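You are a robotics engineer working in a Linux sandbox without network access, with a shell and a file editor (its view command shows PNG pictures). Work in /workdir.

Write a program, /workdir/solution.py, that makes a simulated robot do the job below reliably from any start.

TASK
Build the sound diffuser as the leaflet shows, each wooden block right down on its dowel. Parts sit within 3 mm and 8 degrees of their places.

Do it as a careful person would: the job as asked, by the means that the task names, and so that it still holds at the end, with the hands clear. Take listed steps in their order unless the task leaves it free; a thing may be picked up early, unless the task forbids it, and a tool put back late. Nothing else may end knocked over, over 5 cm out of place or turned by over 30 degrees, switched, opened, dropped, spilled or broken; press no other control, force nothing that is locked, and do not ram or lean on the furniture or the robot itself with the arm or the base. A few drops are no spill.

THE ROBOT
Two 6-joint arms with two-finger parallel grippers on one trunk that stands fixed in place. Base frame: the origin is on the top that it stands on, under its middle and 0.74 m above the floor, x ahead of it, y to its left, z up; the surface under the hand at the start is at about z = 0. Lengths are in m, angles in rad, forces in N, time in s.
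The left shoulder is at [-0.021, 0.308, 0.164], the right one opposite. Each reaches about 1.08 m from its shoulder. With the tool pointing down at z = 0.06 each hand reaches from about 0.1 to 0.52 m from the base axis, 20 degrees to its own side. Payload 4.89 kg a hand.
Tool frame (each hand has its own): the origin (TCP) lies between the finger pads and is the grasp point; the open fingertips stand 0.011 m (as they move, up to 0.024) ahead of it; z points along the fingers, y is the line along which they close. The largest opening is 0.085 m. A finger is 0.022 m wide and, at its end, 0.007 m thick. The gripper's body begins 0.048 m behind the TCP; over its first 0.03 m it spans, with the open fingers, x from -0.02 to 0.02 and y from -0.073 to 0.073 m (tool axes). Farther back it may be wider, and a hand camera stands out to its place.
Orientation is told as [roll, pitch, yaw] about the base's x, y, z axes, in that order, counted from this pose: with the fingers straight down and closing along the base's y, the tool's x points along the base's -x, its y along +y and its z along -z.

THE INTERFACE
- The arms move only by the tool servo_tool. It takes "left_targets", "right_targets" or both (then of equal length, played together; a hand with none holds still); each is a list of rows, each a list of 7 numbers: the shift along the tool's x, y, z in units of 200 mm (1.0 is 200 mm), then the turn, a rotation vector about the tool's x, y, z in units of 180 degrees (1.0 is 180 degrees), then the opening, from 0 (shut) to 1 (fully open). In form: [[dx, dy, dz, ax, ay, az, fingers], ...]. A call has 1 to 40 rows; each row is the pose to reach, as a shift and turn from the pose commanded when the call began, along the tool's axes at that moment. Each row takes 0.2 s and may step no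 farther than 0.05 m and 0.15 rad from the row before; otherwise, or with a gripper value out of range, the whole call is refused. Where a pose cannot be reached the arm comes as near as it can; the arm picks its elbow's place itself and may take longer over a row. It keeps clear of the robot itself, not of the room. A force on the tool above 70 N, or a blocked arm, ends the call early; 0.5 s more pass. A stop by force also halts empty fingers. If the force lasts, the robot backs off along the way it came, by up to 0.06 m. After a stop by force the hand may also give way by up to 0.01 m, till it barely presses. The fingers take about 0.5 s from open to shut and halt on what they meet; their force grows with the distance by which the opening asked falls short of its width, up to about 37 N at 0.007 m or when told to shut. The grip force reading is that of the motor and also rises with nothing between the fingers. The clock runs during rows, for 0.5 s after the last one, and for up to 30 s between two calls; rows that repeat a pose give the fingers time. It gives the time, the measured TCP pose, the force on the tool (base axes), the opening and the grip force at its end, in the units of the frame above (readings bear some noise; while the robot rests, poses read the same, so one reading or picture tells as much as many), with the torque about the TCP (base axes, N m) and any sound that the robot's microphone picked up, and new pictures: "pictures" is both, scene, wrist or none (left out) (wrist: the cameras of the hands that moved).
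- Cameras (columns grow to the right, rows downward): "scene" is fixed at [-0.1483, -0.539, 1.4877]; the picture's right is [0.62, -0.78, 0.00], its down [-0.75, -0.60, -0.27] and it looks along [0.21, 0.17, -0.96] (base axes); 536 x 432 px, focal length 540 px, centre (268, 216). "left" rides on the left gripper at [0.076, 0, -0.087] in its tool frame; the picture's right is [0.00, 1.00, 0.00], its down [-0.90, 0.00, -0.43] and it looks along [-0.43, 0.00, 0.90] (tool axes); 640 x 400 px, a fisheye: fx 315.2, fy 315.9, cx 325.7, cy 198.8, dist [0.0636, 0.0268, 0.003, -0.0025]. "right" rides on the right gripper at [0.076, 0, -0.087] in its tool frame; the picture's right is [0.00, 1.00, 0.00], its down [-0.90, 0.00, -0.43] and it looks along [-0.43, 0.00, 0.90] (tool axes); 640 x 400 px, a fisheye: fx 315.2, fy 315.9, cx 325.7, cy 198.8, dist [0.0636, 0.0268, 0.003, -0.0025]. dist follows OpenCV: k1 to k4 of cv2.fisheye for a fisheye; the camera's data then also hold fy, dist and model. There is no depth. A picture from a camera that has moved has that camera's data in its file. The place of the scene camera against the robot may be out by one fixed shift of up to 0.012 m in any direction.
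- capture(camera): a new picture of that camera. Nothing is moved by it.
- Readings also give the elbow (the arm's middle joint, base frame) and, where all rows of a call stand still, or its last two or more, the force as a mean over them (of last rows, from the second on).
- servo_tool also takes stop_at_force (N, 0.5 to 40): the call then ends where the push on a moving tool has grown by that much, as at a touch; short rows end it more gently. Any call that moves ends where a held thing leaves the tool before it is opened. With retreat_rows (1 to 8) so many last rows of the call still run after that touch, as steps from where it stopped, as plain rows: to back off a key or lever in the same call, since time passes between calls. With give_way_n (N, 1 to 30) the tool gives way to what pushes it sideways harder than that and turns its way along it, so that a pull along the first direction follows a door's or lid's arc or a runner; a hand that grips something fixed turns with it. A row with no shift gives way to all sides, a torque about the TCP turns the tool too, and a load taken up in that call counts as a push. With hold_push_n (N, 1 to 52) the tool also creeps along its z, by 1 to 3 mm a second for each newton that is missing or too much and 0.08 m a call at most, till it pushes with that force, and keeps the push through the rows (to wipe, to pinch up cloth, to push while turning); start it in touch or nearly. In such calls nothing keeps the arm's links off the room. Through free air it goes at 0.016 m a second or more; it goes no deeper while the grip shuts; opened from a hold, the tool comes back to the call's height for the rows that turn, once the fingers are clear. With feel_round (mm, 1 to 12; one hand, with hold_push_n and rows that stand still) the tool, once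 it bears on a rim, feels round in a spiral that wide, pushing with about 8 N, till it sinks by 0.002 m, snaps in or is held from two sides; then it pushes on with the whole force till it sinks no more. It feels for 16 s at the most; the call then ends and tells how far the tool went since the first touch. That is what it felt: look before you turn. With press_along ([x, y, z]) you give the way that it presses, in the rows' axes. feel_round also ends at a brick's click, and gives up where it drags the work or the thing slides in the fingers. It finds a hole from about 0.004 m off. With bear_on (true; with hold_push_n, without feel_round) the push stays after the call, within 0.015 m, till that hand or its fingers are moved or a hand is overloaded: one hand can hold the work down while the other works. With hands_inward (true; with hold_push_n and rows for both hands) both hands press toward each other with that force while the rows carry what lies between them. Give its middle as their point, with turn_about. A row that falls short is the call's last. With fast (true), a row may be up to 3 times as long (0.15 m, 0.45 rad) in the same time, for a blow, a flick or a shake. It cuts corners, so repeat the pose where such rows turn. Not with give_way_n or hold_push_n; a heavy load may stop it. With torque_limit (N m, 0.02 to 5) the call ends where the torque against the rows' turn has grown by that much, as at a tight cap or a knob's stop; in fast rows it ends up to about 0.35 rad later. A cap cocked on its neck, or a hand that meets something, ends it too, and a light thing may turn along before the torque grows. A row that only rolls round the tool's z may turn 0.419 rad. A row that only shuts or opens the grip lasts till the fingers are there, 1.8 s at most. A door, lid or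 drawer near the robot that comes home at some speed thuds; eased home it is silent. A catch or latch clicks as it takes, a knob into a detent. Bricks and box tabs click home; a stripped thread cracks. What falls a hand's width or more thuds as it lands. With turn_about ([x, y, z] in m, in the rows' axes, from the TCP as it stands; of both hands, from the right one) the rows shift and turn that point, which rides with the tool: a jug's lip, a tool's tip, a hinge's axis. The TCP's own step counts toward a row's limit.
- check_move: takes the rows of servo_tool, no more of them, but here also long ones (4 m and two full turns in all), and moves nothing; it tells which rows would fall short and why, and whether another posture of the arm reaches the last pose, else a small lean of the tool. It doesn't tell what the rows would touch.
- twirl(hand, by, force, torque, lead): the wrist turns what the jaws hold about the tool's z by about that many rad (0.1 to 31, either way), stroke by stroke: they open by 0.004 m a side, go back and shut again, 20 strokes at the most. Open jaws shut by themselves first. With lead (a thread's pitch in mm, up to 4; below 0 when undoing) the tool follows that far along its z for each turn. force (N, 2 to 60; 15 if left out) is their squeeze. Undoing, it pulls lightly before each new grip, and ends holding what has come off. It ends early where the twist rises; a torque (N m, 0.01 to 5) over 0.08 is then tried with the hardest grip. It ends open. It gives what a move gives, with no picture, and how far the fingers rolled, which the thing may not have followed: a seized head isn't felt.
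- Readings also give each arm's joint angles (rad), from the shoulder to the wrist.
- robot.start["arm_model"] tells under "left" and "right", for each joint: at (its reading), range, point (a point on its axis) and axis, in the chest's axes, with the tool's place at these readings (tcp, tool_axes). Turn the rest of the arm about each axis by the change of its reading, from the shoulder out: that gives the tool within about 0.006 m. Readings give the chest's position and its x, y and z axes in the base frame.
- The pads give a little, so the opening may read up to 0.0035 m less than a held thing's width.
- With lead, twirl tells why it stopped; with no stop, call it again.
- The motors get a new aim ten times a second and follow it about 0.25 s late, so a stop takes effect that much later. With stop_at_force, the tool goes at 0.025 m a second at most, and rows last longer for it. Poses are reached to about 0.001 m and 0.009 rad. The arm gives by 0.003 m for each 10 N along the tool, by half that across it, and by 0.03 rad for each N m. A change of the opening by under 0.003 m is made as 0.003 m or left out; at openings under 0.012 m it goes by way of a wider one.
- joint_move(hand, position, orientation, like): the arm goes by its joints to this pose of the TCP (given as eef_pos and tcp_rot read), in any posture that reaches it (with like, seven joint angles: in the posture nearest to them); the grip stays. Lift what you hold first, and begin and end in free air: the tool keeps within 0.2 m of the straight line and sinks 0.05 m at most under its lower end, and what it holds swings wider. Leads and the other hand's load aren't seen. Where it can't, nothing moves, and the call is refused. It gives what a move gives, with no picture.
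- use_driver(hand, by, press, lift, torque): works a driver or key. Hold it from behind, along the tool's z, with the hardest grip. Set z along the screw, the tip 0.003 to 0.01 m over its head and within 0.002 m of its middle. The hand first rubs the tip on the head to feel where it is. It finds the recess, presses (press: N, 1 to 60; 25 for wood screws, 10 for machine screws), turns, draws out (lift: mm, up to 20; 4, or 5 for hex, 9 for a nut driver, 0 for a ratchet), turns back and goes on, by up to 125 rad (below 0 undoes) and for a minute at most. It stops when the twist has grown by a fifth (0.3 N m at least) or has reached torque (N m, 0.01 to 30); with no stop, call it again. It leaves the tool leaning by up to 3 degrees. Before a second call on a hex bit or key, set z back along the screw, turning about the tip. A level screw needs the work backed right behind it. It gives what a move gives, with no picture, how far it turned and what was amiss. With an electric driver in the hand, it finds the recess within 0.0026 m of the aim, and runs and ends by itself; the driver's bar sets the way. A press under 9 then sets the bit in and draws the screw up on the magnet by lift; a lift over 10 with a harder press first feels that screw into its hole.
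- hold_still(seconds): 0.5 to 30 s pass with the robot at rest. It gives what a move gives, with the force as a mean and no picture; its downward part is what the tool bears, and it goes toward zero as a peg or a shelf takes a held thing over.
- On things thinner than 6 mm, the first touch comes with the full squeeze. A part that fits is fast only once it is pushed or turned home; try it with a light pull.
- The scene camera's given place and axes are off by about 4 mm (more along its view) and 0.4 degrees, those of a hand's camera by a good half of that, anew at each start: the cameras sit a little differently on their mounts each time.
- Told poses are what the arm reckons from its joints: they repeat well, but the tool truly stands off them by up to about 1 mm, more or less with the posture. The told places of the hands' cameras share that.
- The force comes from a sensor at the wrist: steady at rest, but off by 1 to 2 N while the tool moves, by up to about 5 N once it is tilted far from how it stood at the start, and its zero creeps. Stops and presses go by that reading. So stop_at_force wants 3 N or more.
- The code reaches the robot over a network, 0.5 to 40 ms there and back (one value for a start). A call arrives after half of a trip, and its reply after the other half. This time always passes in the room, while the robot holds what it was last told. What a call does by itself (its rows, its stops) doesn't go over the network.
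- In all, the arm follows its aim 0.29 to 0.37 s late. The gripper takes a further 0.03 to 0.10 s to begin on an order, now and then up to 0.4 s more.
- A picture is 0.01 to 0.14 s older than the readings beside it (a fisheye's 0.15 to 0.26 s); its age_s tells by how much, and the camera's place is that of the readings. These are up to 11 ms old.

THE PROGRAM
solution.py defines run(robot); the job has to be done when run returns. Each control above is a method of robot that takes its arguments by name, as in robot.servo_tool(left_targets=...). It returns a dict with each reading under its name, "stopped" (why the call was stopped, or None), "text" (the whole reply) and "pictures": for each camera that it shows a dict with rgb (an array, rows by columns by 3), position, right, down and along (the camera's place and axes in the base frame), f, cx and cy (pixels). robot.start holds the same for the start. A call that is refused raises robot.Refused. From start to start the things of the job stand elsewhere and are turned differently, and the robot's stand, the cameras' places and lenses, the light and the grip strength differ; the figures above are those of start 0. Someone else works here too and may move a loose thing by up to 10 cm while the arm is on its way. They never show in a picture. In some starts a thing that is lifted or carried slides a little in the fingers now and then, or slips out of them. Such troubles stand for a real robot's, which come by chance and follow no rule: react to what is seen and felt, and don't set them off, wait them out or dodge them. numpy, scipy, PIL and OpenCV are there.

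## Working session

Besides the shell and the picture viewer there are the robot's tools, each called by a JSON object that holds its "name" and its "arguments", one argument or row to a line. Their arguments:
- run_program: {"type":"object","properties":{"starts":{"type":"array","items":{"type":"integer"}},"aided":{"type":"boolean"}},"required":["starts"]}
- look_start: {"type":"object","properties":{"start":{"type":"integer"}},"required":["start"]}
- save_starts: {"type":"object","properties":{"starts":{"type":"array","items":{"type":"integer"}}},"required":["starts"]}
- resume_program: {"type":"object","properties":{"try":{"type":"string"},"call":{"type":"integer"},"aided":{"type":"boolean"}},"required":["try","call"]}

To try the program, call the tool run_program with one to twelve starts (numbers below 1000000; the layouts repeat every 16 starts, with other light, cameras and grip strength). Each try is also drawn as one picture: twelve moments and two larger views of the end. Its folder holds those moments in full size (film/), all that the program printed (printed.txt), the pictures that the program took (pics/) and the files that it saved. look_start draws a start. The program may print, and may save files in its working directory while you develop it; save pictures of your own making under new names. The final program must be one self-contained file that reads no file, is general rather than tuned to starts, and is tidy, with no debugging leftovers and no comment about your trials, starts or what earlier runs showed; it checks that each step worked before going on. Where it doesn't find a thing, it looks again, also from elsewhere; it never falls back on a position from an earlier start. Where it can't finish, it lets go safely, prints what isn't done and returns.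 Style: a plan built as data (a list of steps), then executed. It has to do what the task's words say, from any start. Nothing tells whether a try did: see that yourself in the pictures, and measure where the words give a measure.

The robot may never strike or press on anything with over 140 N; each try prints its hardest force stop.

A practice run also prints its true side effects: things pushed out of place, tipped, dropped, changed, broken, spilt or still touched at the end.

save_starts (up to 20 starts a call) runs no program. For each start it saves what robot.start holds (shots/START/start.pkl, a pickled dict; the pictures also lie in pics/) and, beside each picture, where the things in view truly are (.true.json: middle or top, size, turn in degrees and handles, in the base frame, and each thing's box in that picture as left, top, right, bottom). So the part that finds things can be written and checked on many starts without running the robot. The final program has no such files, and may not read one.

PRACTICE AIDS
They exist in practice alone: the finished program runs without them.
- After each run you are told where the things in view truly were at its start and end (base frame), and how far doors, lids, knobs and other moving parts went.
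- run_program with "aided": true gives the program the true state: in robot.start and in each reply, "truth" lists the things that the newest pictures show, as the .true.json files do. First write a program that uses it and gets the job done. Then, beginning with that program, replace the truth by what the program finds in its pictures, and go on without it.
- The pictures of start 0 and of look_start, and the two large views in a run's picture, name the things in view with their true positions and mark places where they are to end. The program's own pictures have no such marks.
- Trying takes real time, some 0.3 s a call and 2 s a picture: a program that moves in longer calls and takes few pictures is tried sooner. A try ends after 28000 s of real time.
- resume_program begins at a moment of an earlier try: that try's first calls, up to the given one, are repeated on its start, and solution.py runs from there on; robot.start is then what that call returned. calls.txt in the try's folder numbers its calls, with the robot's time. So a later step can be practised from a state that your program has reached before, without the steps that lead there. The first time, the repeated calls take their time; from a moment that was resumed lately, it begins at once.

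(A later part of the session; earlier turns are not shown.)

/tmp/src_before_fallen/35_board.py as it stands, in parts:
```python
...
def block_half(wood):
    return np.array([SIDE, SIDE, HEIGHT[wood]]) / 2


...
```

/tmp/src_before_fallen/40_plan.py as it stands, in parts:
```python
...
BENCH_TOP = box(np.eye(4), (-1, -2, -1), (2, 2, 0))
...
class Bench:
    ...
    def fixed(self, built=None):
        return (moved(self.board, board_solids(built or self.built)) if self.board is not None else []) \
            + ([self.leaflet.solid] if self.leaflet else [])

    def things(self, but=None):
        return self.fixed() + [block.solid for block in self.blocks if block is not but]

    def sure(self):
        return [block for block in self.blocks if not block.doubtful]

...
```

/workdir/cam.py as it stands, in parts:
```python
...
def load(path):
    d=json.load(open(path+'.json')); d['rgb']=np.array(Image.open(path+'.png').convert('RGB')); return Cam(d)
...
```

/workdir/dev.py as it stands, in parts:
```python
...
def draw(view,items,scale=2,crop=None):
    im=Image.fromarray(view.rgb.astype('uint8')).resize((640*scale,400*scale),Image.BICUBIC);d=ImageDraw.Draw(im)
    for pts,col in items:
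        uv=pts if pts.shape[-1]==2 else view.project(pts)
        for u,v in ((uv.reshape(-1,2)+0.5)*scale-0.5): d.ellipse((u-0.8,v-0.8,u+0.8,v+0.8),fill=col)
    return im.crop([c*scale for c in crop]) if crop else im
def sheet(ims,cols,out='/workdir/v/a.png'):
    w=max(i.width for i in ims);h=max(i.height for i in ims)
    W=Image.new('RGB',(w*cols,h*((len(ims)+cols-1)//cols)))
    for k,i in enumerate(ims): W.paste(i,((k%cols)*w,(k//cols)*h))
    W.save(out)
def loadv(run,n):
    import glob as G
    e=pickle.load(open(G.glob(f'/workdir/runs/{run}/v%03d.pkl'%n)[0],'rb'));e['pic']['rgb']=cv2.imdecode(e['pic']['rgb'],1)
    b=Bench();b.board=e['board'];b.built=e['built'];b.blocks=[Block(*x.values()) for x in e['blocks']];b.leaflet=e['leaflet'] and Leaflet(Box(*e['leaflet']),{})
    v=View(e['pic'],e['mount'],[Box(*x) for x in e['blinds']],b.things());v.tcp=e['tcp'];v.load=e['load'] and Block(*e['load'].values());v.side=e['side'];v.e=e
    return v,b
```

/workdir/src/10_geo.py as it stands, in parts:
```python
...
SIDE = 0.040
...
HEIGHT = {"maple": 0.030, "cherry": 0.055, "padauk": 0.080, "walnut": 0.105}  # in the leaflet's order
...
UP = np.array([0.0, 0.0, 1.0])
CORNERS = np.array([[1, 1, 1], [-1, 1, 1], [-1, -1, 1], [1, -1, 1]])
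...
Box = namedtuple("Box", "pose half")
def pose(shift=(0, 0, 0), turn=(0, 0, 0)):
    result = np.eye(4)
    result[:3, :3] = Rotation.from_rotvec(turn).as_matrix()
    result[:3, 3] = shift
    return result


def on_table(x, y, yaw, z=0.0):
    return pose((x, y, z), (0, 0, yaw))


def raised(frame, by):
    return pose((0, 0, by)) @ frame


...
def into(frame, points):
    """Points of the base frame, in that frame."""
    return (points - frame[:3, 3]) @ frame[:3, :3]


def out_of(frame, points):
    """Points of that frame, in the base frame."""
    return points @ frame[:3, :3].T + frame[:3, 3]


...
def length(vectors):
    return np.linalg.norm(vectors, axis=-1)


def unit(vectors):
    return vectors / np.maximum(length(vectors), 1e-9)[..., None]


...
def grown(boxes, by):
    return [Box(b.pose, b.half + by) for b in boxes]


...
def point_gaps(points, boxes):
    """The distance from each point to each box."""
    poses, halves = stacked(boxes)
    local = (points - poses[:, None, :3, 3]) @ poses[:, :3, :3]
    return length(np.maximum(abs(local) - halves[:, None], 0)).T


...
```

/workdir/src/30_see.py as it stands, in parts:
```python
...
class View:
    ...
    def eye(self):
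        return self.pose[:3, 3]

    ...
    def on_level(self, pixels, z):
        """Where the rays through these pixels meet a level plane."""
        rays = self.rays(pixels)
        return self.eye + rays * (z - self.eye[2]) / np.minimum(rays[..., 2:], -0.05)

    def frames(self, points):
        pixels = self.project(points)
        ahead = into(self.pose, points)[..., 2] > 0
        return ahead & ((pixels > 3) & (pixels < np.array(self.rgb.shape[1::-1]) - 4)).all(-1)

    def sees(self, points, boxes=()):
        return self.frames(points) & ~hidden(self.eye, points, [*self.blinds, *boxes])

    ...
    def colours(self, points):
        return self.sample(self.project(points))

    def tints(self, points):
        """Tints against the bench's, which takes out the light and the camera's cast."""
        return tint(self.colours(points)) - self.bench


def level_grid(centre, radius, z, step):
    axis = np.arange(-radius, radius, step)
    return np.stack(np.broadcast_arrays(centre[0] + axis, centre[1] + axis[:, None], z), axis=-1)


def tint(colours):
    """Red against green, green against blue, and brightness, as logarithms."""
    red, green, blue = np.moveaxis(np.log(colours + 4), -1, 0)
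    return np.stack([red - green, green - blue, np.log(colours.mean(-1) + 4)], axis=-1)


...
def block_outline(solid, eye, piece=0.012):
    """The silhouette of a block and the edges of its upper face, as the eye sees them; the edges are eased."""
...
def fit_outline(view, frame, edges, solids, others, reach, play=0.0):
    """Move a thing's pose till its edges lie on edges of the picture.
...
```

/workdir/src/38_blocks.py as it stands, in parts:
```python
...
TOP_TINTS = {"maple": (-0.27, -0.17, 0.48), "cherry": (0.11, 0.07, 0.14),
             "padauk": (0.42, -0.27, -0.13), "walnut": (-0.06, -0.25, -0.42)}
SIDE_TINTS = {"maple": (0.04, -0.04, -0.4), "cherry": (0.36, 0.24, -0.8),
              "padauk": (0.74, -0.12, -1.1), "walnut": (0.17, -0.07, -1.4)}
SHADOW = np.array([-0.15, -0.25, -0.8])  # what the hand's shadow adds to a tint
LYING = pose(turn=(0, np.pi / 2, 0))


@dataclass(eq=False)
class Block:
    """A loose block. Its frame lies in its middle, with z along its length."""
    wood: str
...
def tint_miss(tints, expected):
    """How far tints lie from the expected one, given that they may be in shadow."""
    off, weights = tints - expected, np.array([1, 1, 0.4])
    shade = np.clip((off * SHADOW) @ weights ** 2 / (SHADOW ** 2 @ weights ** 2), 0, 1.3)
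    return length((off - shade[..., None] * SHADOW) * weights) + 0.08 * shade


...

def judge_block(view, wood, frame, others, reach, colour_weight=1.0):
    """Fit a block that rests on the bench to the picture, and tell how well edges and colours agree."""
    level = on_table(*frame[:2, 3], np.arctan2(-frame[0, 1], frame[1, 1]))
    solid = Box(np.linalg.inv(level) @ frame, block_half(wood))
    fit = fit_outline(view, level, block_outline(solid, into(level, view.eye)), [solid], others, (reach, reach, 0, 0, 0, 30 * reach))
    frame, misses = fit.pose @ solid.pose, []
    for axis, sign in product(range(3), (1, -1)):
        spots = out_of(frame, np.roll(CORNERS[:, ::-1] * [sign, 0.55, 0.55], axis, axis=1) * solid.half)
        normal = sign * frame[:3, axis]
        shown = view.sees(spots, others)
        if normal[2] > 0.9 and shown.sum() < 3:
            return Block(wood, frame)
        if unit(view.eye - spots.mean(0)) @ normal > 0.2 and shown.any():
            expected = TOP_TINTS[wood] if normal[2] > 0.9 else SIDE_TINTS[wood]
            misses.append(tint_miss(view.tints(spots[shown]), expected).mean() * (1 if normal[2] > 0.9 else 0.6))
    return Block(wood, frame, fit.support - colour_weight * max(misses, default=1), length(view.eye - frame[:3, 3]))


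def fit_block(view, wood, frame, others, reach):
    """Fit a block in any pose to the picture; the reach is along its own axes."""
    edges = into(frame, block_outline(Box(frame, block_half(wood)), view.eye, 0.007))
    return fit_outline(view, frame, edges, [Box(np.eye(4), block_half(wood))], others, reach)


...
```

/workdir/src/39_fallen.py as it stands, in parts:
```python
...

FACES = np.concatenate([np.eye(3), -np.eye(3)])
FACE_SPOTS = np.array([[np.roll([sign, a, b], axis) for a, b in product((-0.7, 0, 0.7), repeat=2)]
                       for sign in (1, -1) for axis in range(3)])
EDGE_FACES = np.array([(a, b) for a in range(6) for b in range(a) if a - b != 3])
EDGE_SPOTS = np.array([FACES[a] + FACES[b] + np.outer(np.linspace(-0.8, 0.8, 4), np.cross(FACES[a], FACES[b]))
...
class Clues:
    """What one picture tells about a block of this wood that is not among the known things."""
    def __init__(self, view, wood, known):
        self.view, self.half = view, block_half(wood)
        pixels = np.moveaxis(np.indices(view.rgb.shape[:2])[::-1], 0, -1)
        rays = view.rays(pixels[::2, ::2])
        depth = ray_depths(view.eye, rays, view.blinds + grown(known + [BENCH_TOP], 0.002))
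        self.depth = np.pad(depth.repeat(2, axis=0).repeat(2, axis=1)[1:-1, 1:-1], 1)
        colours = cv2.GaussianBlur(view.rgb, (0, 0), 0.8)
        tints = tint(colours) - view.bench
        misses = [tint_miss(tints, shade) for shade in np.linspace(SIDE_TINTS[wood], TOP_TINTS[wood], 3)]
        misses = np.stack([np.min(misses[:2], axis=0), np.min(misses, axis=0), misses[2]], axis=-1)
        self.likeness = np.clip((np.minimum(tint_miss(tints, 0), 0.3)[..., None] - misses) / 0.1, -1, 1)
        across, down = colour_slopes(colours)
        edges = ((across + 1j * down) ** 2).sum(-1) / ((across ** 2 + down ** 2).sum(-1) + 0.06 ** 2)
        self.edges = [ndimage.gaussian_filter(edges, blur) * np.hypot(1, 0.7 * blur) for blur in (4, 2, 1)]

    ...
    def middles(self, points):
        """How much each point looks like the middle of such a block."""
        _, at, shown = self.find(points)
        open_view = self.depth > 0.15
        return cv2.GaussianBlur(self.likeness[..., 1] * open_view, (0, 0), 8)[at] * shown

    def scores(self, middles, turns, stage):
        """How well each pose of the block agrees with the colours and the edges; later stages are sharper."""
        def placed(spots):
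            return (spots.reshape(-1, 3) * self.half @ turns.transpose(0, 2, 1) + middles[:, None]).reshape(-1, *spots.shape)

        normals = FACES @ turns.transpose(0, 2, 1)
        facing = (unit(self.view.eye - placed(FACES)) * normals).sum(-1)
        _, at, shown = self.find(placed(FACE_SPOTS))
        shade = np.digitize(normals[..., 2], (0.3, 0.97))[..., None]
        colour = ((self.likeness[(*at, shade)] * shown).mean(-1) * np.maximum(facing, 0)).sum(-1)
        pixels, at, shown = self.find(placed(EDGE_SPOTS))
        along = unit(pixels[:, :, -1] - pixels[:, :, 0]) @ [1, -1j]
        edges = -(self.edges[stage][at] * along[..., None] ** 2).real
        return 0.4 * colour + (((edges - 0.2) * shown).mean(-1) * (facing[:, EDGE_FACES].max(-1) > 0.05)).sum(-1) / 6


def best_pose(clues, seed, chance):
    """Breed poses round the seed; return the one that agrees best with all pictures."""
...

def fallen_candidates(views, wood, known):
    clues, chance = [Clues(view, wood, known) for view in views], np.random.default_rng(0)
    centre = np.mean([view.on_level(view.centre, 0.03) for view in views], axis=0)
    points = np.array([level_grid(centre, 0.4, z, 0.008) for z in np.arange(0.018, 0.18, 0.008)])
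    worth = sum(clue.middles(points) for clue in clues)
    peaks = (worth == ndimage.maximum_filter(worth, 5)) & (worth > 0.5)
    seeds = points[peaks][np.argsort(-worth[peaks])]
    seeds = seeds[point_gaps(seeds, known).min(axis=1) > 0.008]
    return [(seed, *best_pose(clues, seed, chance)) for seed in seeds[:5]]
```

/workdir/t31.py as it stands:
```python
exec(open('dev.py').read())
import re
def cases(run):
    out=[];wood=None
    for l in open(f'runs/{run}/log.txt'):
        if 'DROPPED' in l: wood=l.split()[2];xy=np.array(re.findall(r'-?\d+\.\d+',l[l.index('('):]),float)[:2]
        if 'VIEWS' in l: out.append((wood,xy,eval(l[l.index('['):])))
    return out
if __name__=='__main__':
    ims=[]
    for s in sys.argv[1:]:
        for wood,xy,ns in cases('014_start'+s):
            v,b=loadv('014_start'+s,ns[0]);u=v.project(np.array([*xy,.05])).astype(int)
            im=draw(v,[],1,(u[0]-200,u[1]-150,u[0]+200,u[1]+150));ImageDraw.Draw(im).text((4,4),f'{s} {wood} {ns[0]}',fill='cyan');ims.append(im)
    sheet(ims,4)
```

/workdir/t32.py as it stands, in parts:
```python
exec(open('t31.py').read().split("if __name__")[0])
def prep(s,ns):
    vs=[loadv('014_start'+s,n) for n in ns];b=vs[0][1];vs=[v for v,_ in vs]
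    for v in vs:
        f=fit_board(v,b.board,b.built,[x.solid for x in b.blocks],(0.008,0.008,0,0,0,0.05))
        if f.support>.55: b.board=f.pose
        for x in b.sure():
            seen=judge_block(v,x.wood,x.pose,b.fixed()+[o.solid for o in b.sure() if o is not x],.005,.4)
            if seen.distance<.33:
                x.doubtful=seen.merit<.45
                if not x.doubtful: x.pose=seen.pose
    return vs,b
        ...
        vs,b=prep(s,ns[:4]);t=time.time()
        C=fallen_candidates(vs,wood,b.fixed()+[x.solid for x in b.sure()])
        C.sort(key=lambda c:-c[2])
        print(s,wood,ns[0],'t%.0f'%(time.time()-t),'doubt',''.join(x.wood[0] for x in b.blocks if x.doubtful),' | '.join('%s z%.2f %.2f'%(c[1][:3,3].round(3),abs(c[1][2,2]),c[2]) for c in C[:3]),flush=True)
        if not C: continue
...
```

```bash
cd /workdir; python3 - <<'E'
p='/workdir/src/38_blocks.py';s=open(p).read()
s=s.replace('''SHADOW = np''','''TRAY_TINT = (-0.31, -0.41, 0.15)
SHADOW = np''')
old=s[s.index('def judge_block'):s.index('def fit_block')]
new='''def face_misses(tints, wood):
    """How far tints lie from this wood's, on a face that is steep, slanting or level."""
    misses = [tint_miss(tints, shade) for shade in np.linspace(SIDE_TINTS[wood], TOP_TINTS[wood], 4)]
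    return np.stack([np.min(misses[:2], axis=0), np.min(misses, axis=0), misses[-1]], axis=-1)


def judge_block(view, wood, frame, others, reach, colour_weight=1.0):
    """Fit a block to the picture by sliding it along the level, and tell how well edges and colours agree."""
    level = on_table(*frame[:2, 3], 0)
    solid = Box(np.linalg.inv(level) @ frame, block_half(wood))
    fit = fit_outline(view, level, block_outline(solid, into(level, view.eye)), [solid], others, (reach, reach, 0, 0, 0, 30 * reach))
    frame, misses = fit.pose @ solid.pose, []
    normals = FACES @ frame[:3, :3].T
    for normal, spots in zip(normals, out_of(frame, FACE_SPOTS[:, ::2] * solid.half)):
        shown, slope = view.sees(spots, others), np.digitize(normal[2], SLOPES)
        if normal[2] == normals[:, 2].max() and shown.sum() < 4:
            return Block(wood, frame)
        if unit(view.eye - spots.mean(0)) @ normal > 0.2 and shown.any():
            misses.append(face_misses(view.tints(spots[shown]), wood)[:, slope].mean() * (0.8, 0.8, 1)[slope])
    return Block(wood, frame, fit.support - colour_weight * max(misses, default=1), length(view.eye - frame[:3, 3]))


def end_darkness(view, block, others):
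    out = []
    for sign in (1, -1):
        ring = CORNERS * [1, 1, 0]
        middle = np.array([0, 0, sign * HEIGHT[block.wood] / 2])
        spots = out_of(block.pose, middle + np.concatenate([0.002 * ring, 0.009 * ring]))
        facing = unit(view.eye - spots.mean(0)) @ block.pose[:3, 2] * sign
        if facing > 0.15 and view.sees(spots, others).all():
            b = tint(view.colours(spots))[:, 2]
            out.append((sign, facing, np.sort(b[4:])[1] - b[:4].mean(), b[4:].mean()))
    return out


'''
s=s.replace(old,new)
s=s.replace('''LYING = pose(turn=(0, np.pi / 2, 0))
''','''LYING = pose(turn=(0, np.pi / 2, 0))
FACES = np.concatenate([np.eye(3), -np.eye(3)])
FACE_SPOTS = np.array([[np.roll([sign, a, b], axis) for a, b in product((-0.6, 0, 0.6), repeat=2)]
                       for sign in (1, -1) for axis in range(3)])
SLOPES = (0.3, 0.985)  # how far up a face's normal points: between steep, slanting and level
''')
open(p,'w').write(s)
p='/workdir/src/39_fallen.py';s=open(p).read()
s=s.replace('''FACES = np.concatenate([np.eye(3), -np.eye(3)])
FACE_SPOTS = np.array([[np.roll([sign, a, b], axis) for a, b in product((-0.7, 0, 0.7), repeat=2)]
                       for sign in (1, -1) for axis in range(3)])
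''','')
s=s.replace('view.blinds + grown(known + [BENCH_TOP], 0.002))','view.blinds + known)')
s=s.replace('''        misses = [tint_miss(tints, shade) for shade in np.linspace(SIDE_TINTS[wood], TOP_TINTS[wood], 3)]
        misses = np.stack([np.min(misses[:2], axis=0), np.min(misses, axis=0), misses[2]], axis=-1)
        self.likeness = np.clip((np.minimum(tint_miss(tints, 0), 0.3)[..., None] - misses) / 0.1, -1, 1)
''','''        rival = np.minimum(tint_miss(tints, 0), tint_miss(tints, TRAY_TINT)).clip(max=0.25)
        self.likeness = np.clip((rival[..., None] - face_misses(tints, wood)) / 0.1, -1, 1)
''').replace('(0.3, 0.97))','SLOPES)')
old=s[s.index('def fallen_candidates'):]
new='''def settled(frame, wood):
    """The pose flat on the bench, if this one is close to it."""
    normal = max(FACES @ frame[:3, :3].T, key=lambda normal: normal[2])
    flat = pose(frame[:3, 3]) @ pose(turn=np.cross(normal, UP)) @ pose(-frame[:3, 3]) @ frame
    drop = flat[2, 3] - abs(flat[2, :3]) @ block_half(wood)
    return raised(flat, -drop) if normal[2] > 0.994 and drop < 0.005 else frame


def fallen_candidates(views, wood, known):
    hiding = [Box(solid.pose, solid.half + (0.002 if solid.half[0] == SIDE / 2 else -0.003)) for solid in known + [BENCH_TOP]]
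    clues, chance = [Clues(view, wood, hiding) for view in views], np.random.default_rng(0)
    centre = np.mean([view.on_level(view.centre, 0.03) for view in views], axis=0)
    points = np.array([level_grid(centre, 0.4, z, 0.008) for z in np.arange(0.018, 0.18, 0.008)])
    worth = sum(clue.middles(points) for clue in clues)
    peaks = (worth == ndimage.maximum_filter(worth, 5)) & (worth > 0.5)
    seeds = points[peaks][np.argsort(-worth[peaks])]
    seeds = seeds[point_gaps(seeds, known).min(axis=1) > 0.008]
    return [(seed, settled(frame, wood), score) for seed in seeds[:5] for frame, score in [best_pose(clues, seed, chance)]]
'''
s=s.replace(old,new)
open(p,'w').write(s)
p='/workdir/src/30_see.py';s=open(p).read()
open(p,'w').write(s)
p='t32.py';s=open(p).read()
s=s.replace("""' | '.join('%s z%.2f %.2f'%(c[1][:3,3].round(3),abs(c[1][2,2]),c[2]) for c in C[:3]),flush=True)""",
"""' | '.join('%s z%.2f %.1f %s'%((c[1][:3,3]*1e3).astype(int),abs(c[1][2,2]),c[2],[int(10*judge_block(v,wood,c[1],K,.002).merit) for v in vs]) for c in C[:3]),flush=True)
        ALL.append((s,wood,ns,C))""").replace("C=fallen_candidates(vs,wood,b.fixed()+[x.solid for x in b.sure()])","K=b.fixed()+[x.solid for x in b.sure()];C=fallen_candidates(vs,wood,K)").replace("  ims=[]\n","  ims=[];ALL=[]\n")
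s+="  pickle.dump(ALL,open('/tmp/cand_%s.pkl'%sys.argv[1],'wb'))\n"
open(p,'w').write(s)
E
export OMP_NUM_THREADS=1; python3 t32.py a 0 1 2 4 > o0 2>&1 & python3 t32.py b 6 7 9 12 > o1 2>&1; wait; cat o0 o1 | sed 's/, /,/g; s/  */ /g; s/\[ /[/g'
```

```text
0 padauk 81 t10 doubt w [279 -278 67] z0.01 4.3 [8,7,7,7] | [329 -163 40] z1.00 3.6 [-1,0,9,-1] | [530 -320 42] z0.47 0.9 [0,0,0,0]
0 walnut 89 t9 doubt [305 -476 20] z0.00 5.5 [9,8,8,9] | [404 -523 52] z1.00 4.7 [8,8,8,9] | [136 -404 47] z0.52 2.0 [3,1,0,2]
0 padauk 97 t8 doubt [279 -281 66] z0.02 4.3 [8,8,9,6] | [0 -143 20] z0.01 4.2 [0,6,4,6] | [331 -159 82] z0.16 0.8 [0,0,0,0]
0 walnut 105 t9 doubt w [352 -588 52] z1.00 6.2 [6,6,7,8] | [304 -474 20] z0.00 5.5 [8,8,8,7] | [115 -434 114] z0.40 1.6 [0,0,0,0]
1 cherry 33 t10 doubt [388 -62 27] z1.00 4.0 [0,8,7,7] | [329 -312 52] z0.93 1.3 [3,0,0,0] | [318 -208 158] z0.90 1.0 [0,0,0,0]
1 cherry 41 t9 doubt w [344 92 20] z0.00 5.0 [8,8,9,8] | [344 92 20] z0.00 5.0 [8,8,9,9] | [386 -62 27] z1.00 4.7 [9,6,6,6]
2 cherry 70 t11 doubt [190 -470 20] z0.00 5.8 [8,8,7,8] | [327 -348 52] z0.98 2.3 [3,6,4,3] | [289 -305 56] z0.04 1.8 [1,0,5,3]
2 padauk 78 t10 doubt [266 18 71] z0.59 0.7 [0,0,0,0] | [290 -597 128] z0.37 0.6 [0,0,0,2] | [331 -541 173] z0.60 0.5 [0,0,0,0]
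2 cherry 86 t10 doubt [396 -358 20] z0.00 5.2 [8,8,7,8] | [190 -471 20] z0.00 4.2 [8,7,9,0] | [328 -349 56] z0.13 2.4 [5,6,4,6]
2 walnut 94 t9 doubt [161 -301 49] z0.13 4.5 [7,6,6,8] | [401 -137 58] z1.00 3.2 [7,7,6,5] | [87 -346 15] z0.56 2.3 [1,0,5,1]
4 maple 27 t10 doubt [218 -454 20] z0.00 5.0 [8,7,7,8] | [381 -276 37] z1.00 3.6 [8,7,9,7] | [355 -403 37] z1.00 3.4 [9,7,7,7]
4 cherry 35 t10 doubt wp [359 -173 36] z0.86 6.1 [9,8,7,8] | [408 -139 78] z0.99 3.9 [6,6,0,5] | [406 -146 30] z0.98 3.2 [2,3,3,2]
4 maple 43 t11 doubt w [312 -260 37] z0.05 4.2 [9,7,6,7] | [355 -403 36] z1.00 3.8 [8,7,7,9] | [385 -277 46] z0.85 2.7 [5,3,5,4]
4 cherry 51 t10 doubt p [352 -173 37] z0.85 5.0 [8,0,5,7] | [203 -113 27] z1.00 4.6 [6,6,9,7] | [55 -312 0] z0.61 0.8 [0,0,1,0]
6 maple 35 t10 doubt [207 92 15] z1.00 5.3 [9,8,7,6] | [234 -24 37] z1.00 3.7 [8,5,5,4] | [318 -16 37] z1.00 3.5 [4,7,6,9]
6 padauk 43 t10 doubt [289 -272 40] z1.00 5.0 [5,7,7,6] | [402 -161 37] z0.42 4.9 [8,6,5,7] | [285 91 51] z0.71 0.8 [0,0,0,0]
6 cherry 51 t9 doubt [234 -6 67] z0.02 4.8 [8,7,8,8] | [154 146 27] z1.00 1.9 [0,8,0,0] | [306 345 33] z1.00 1.8 [0,0,7,0]
6 padauk 59 t9 doubt [129 87 40] z1.00 4.6 [5,6,6,6] | [403 -161 37] z0.51 4.0 [7,8,7,0] | [285 102 40] z1.00 3.4 [-1,-1,6,7]
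7 walnut 91 t9 doubt [403 -182 59] z0.67 4.0 [8,7,8,8] | [119 -333 80] z0.66 1.2 [0,3,0,0] | [62 -327 58] z0.52 1.1 [0,0,0,0]
7 walnut 99 t9 doubt [357 -150 103] z0.19 4.1 [7,8,0,6] | [405 -184 54] z0.63 2.6 [5,1,4,3] | [467 -380 52] z1.00 2.4 [0,0,6,0]
7 walnut 107 t10 doubt [313 -208 117] z0.01 4.7 [6,7,7,8] | [312 -208 116] z0.02 4.7 [7,6,6,8] | [357 -149 102] z0.30 3.5 [8,0,5,7]
7 walnut 115 t10 doubt [360 -152 92] z0.18 4.3 [7,8,7,7] | [312 -207 117] z0.02 4.2 [7,7,6,8] | [409 -187 57] z0.50 2.4 [3,3,2,5]
9 walnut 105 t9 doubt [392 -488 52] z1.00 2.8 [0,0,5,0] | [127 -403 46] z0.74 1.5 [0,2,0,2] | [106 -366 61] z0.72 1.5 [2,4,0,0]
9 walnut 113 t11 doubt [301 -457 52] z0.79 5.4 [7,8,9,4] | [301 -457 52] z0.81 5.3 [7,9,8,5] | [390 -571 65] z0.98 2.0 [2,0,0,2]
9 walnut 121 t10 doubt w [242 -144 20] z0.00 6.1 [8,8,0,9] | [241 -144 20] z0.00 6.1 [8,8,0,8] | [75 -197 20] z0.00 4.8 [8,8,8,0]
9 walnut 129 t9 doubt ww [399 -585 52] z1.00 6.3 [8,9,9,9] | [398 -585 52] z1.00 6.2 [8,9,9,9] | [301 -456 51] z0.80 2.6 [0,0,0,8]
12 cherry 57 t10 doubt [217 40 27] z1.00 2.7 [0,0,0,8] | [419 -157 105] z0.08 1.0 [0,0,2,0] | [362 -38 146] z0.70 0.4 [0,-1,2,0]
12 padauk 65 t10 doubt w [222 -599 40] z1.00 2.1 [0,0,0,0] | [359 -72 118] z0.71 0.7 [0,0,0,3] | [332 -71 146] z0.64 0.6 [0,0,0,3]
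12 cherry 73 t9 doubt [316 -42 27] z1.00 2.7 [0,8,7,0] | [316 -43 27] z1.00 2.7 [0,8,7,0] | [-38 -218 28] z0.98 2.5 [4,0,4,0]
12 padauk 81 t9 doubt [327 -441 20] z0.00 5.1 [8,0,8,8] | [315 -110 20] z0.00 3.8 [0,6,7,0] | [300 31 97] z0.03 0.7 [0,0,0,0]
```

```bash
cd /workdir; cat > t34.py <<'E'
exec(open('t32.py').read().split("if __name__")[0])
vs,b=prep('12',[65,66,67,68]);print([(x.wood,x.pose[:3,3].round(3),x.doubtful) for x in b.blocks if length(x.pose[:2,3]-[.32,-.1])<.12])
ims=[]
for v in vs:
    ims.append(draw(v,[(block_outline(x.solid,v.eye)[:,::2],'magenta' if x.doubtful else 'yellow') for x in b.blocks if v.frames(x.pose[:3,3])]))
sheet(ims,2)
E
python3 t34.py
```

```text
Traceback (most recent call last):
  File "/workdir/t34.py", line 1, in <module>
    exec(open('t32.py').read().split("if __name__")[0])
    ~~~~^^^^^^^^^^^^^^^^^^^^^^^^^^^^^^^^^^^^^^^^^^^^^^^
  File "<string>", line 1
    exec(open('t31.py').read().split("
                                     ^
SyntaxError: unterminated string literal (detected at line 1)
```

View /workdir/v/a.png

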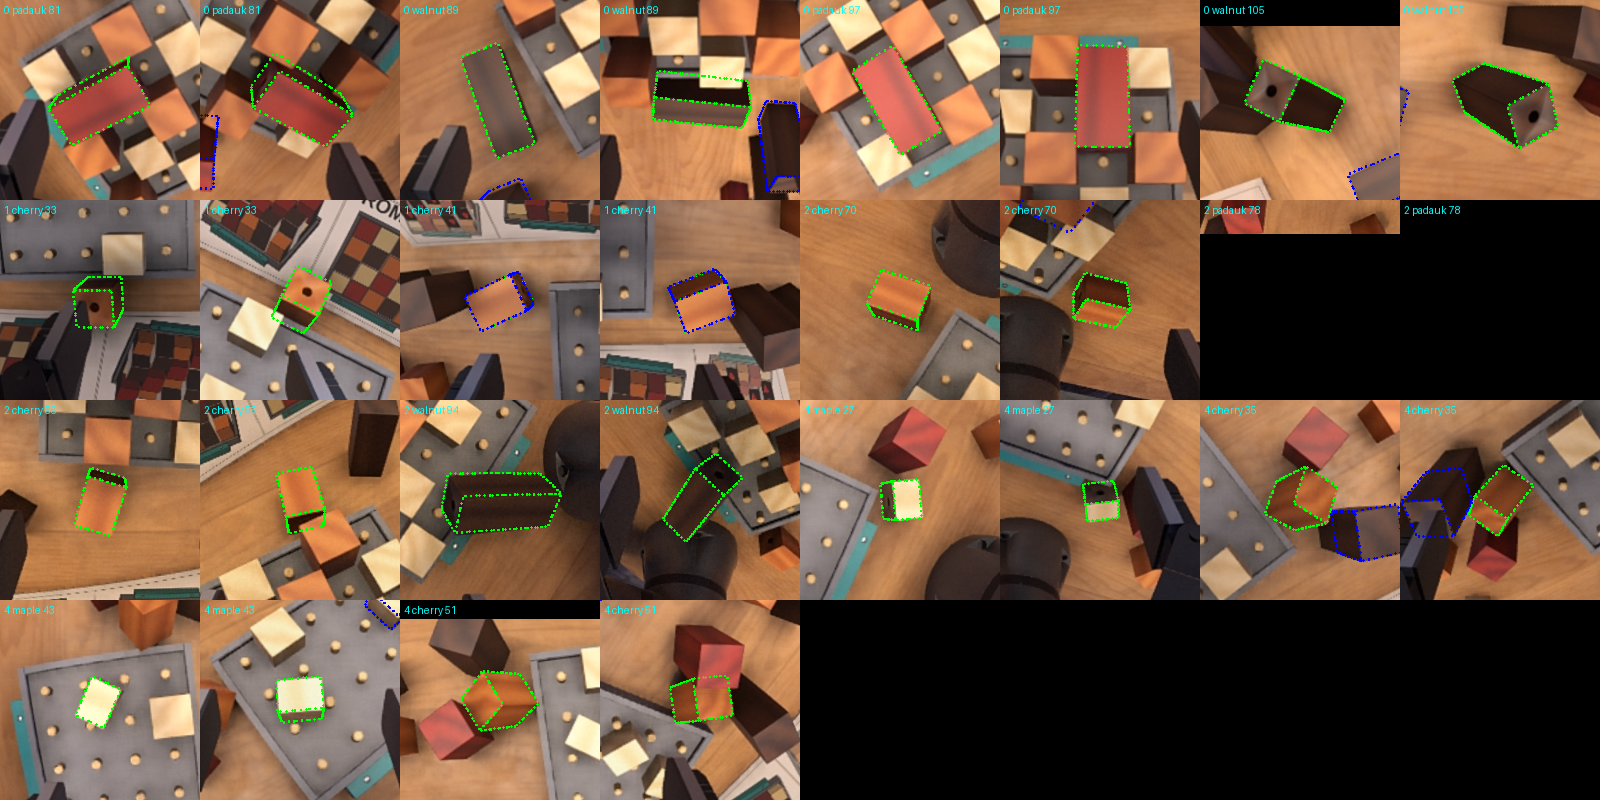

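```bash
cd /workdir; python3 - <<'E'
a=open('t31.py').read();b=open('t32.py').read()
h=a[a.index('import re'):a.index('if __name__')]+b[b.index('def prep'):b.rindex('if __name__')]
open('dev.py','a').write(h)
open('t32.py','w').write("exec(open('dev.py').read())\n"+b[b.rindex('if __name__'):])
E
sed -i "1s/.*/exec(open('dev.py').read())/" t34.py; python3 t34.py
```

```text
[('cherry', array([ 0.323, -0.071,  0.028]), np.False_), ('walnut', array([ 0.378, -0.128,  0.053]), np.True_), ('padauk', array([ 0.404, -0.059,  0.04 ]), np.False_)]
```

View /workdir/v/a.png

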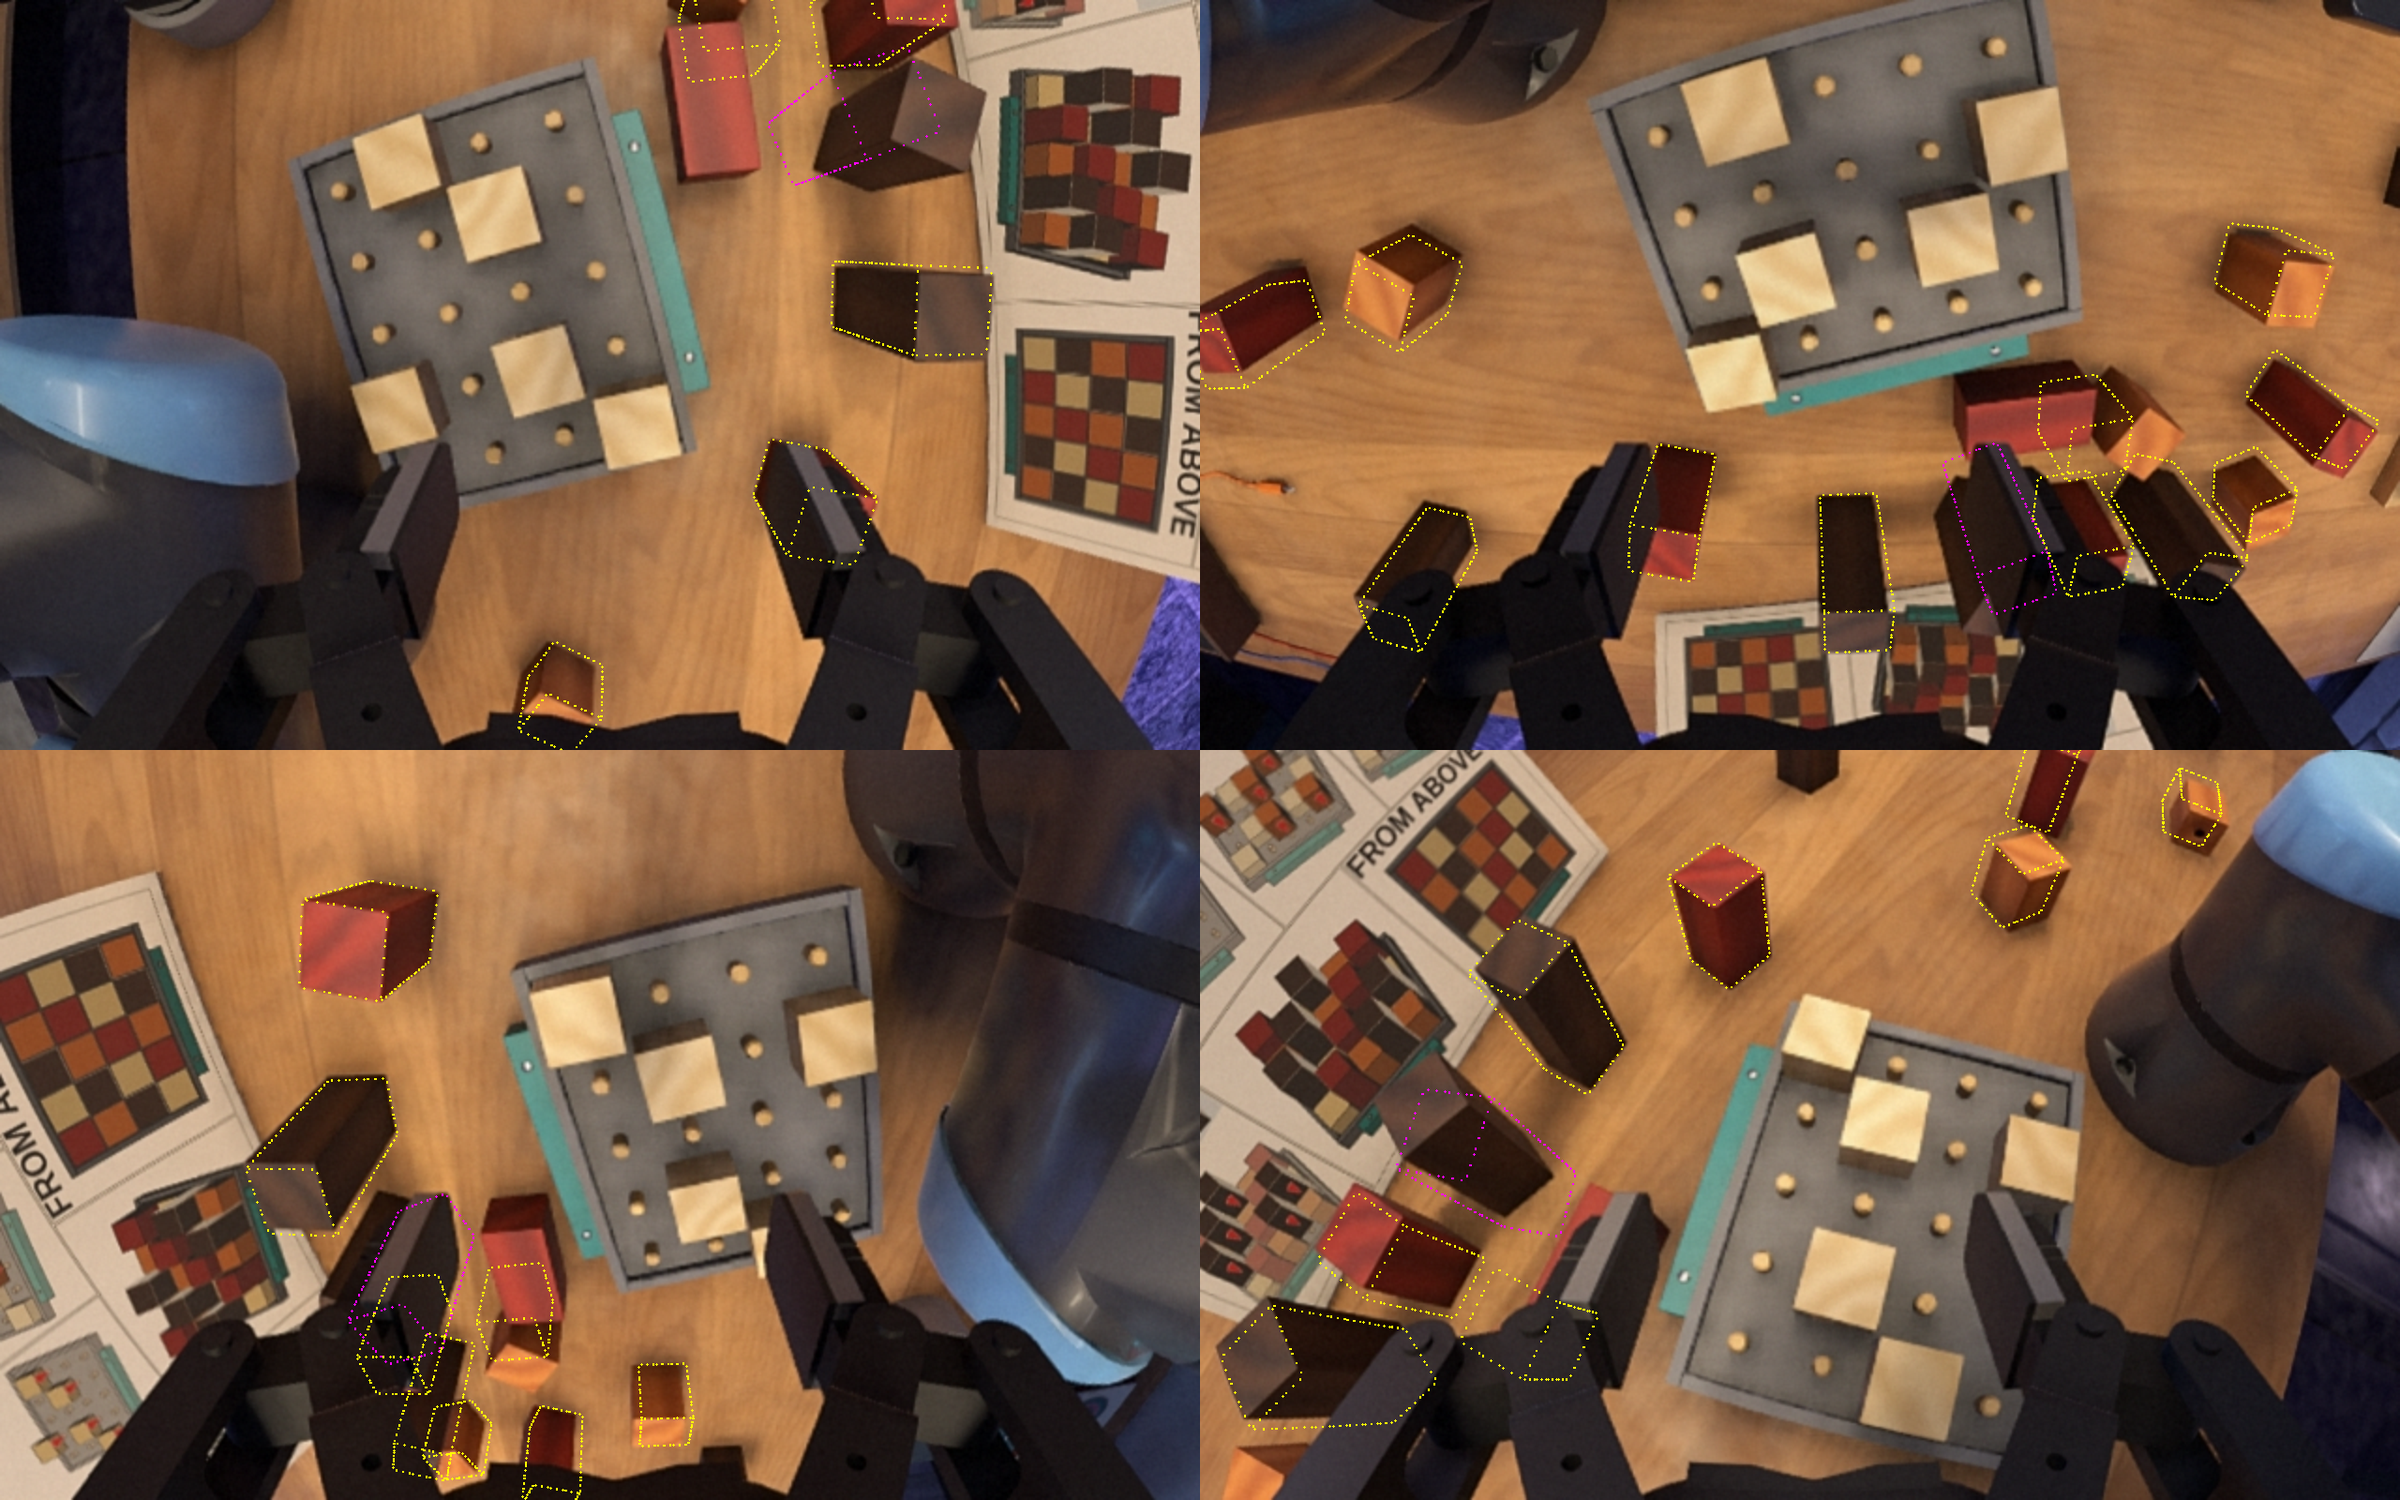

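```bash
cd /workdir; cat > t35.py <<'E'
exec(open('dev.py').read())
ALL=pickle.load(open('/tmp/cand_a.pkl','rb'))+pickle.load(open('/tmp/cand_b.pkl','rb'))
R=[]
for s,wood,ns,C in ALL:
    if not C or C[0][2]<3.9: continue
    vs,b=prep(s,ns);K=b.fixed()+[x.solid for x in b.sure()];o=[]
    for v in vs:
        j=judge_block(v,wood,C[0][1],K,.003)
        if j.merit>.45: o+=end_darkness(v,j,K)
    print(s,wood,ns[0],' '.join('%s%.1f:%.2f'%('+-'[a<0],f,d) for a,f,d,br in sorted(o)))
neg=[]
for s in (17,18,21,28):
    for n in range(8,100,2):
        try: v,b=loadv('013_start%d'%s,n)
        except IndexError: break
        for x in b.sure():
            if x.upright and v.frames(x.pose[:3,3]) and length(x.pose[:3,3]-v.eye)<.42:
                K=b.things(x);j=judge_block(v,x.wood,x.pose,K,.005)
                if j.merit>.45: neg+=[(d,s,n,x.wood) for a,f,d,br in end_darkness(v,j,K)]
neg.sort();print(len(neg),neg[-8:],np.percentile([n[0] for n in neg],[1,50,90,99]))
E
python3 t35.py
```

```text
0 padauk 81 -0.2:-0.07 +0.2:0.09 +0.3:0.16 +0.7:1.29
0 walnut 89 
0 padauk 97 -0.3:-0.04 +0.4:0.78
0 walnut 105 -0.4:0.90 -0.6:1.13 -0.8:2.14 -0.8:1.95 -0.8:1.99
1 cherry 33 -0.6:1.44 -0.8:1.35 -0.8:1.53 -0.8:1.50 -1.0:0.66
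1 cherry 41 -0.4:-0.33 +0.2:0.33 +0.4:0.36 +0.5:0.57
2 cherry 70 +0.3:0.23 +0.4:0.03 +0.7:0.40 +0.7:0.54
2 cherry 86 -0.2:0.47 -0.2:-0.36
2 walnut 94 -0.4:0.41 -0.4:0.67 -0.7:0.97
4 maple 27 -0.2:0.31 -0.3:0.38 -0.4:-0.15 -0.6:0.53 -0.6:1.08
4 cherry 35 -0.4:0.06 -0.4:0.10 -0.5:0.07 -0.5:0.00 -0.8:0.06 -0.8:0.04
4 maple 43 -0.2:0.00 +0.3:0.49 +0.5:0.93
4 cherry 51 -0.6:0.08 -0.6:0.11 -0.7:0.07 -0.9:0.07 -0.9:0.03
6 maple 35 +0.7:-0.02 +0.8:-0.01 +0.8:-0.01 +0.9:-0.01 +1.0:-0.04 +1.0:-0.00
6 padauk 43 -0.4:-0.03 -0.6:-0.02 -0.7:-0.06 -0.8:-0.02 -0.9:-0.01
6 cherry 51 +0.4:0.42 +0.5:0.74
6 padauk 59 -0.6:1.12 -0.7:1.25 -0.7:1.24 -0.9:1.35 -1.0:1.30
7 walnut 91 -0.4:0.33 -0.7:0.32 -0.7:0.80 -0.8:0.44 -0.9:0.58 -1.0:1.57
7 walnut 99 +0.2:-0.07
7 walnut 107 +0.2:0.45 +0.3:0.69 +0.5:0.80
7 walnut 115 +0.5:-0.08
9 walnut 113 -0.4:0.33 -0.6:0.67 -0.7:0.56 -0.8:0.97 -0.8:1.04 -1.0:2.11
9 walnut 121 +0.3:0.40 +0.4:0.15 +0.5:0.33
9 walnut 129 -0.6:-0.06 -0.8:-0.06 -0.9:-0.05 -0.9:-0.04 -0.9:-0.07 -1.0:-0.14
12 padauk 81 +0.2:0.05 +0.2:0.09 +0.4:0.24 +0.7:1.18
304 [(np.float32(0.10891485), 28, 54, 'cherry'), (np.float32(0.11832523), 18, 20, 'maple'), (np.float32(0.11956167), 28, 26, 'cherry'), (np.float32(0.12900257), 17, 30, 'padauk'), (np.float32(0.14806509), 18, 50, 'cherry'), (np.float32(0.20001936), 28, 60, 'cherry'), (np.float32(0.32868814), 17, 98, 'cherry'), (np.float32(1.773763), 17, 60, 'cherry')] [-0.1629 -0.023   0.0649  0.1475]
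```

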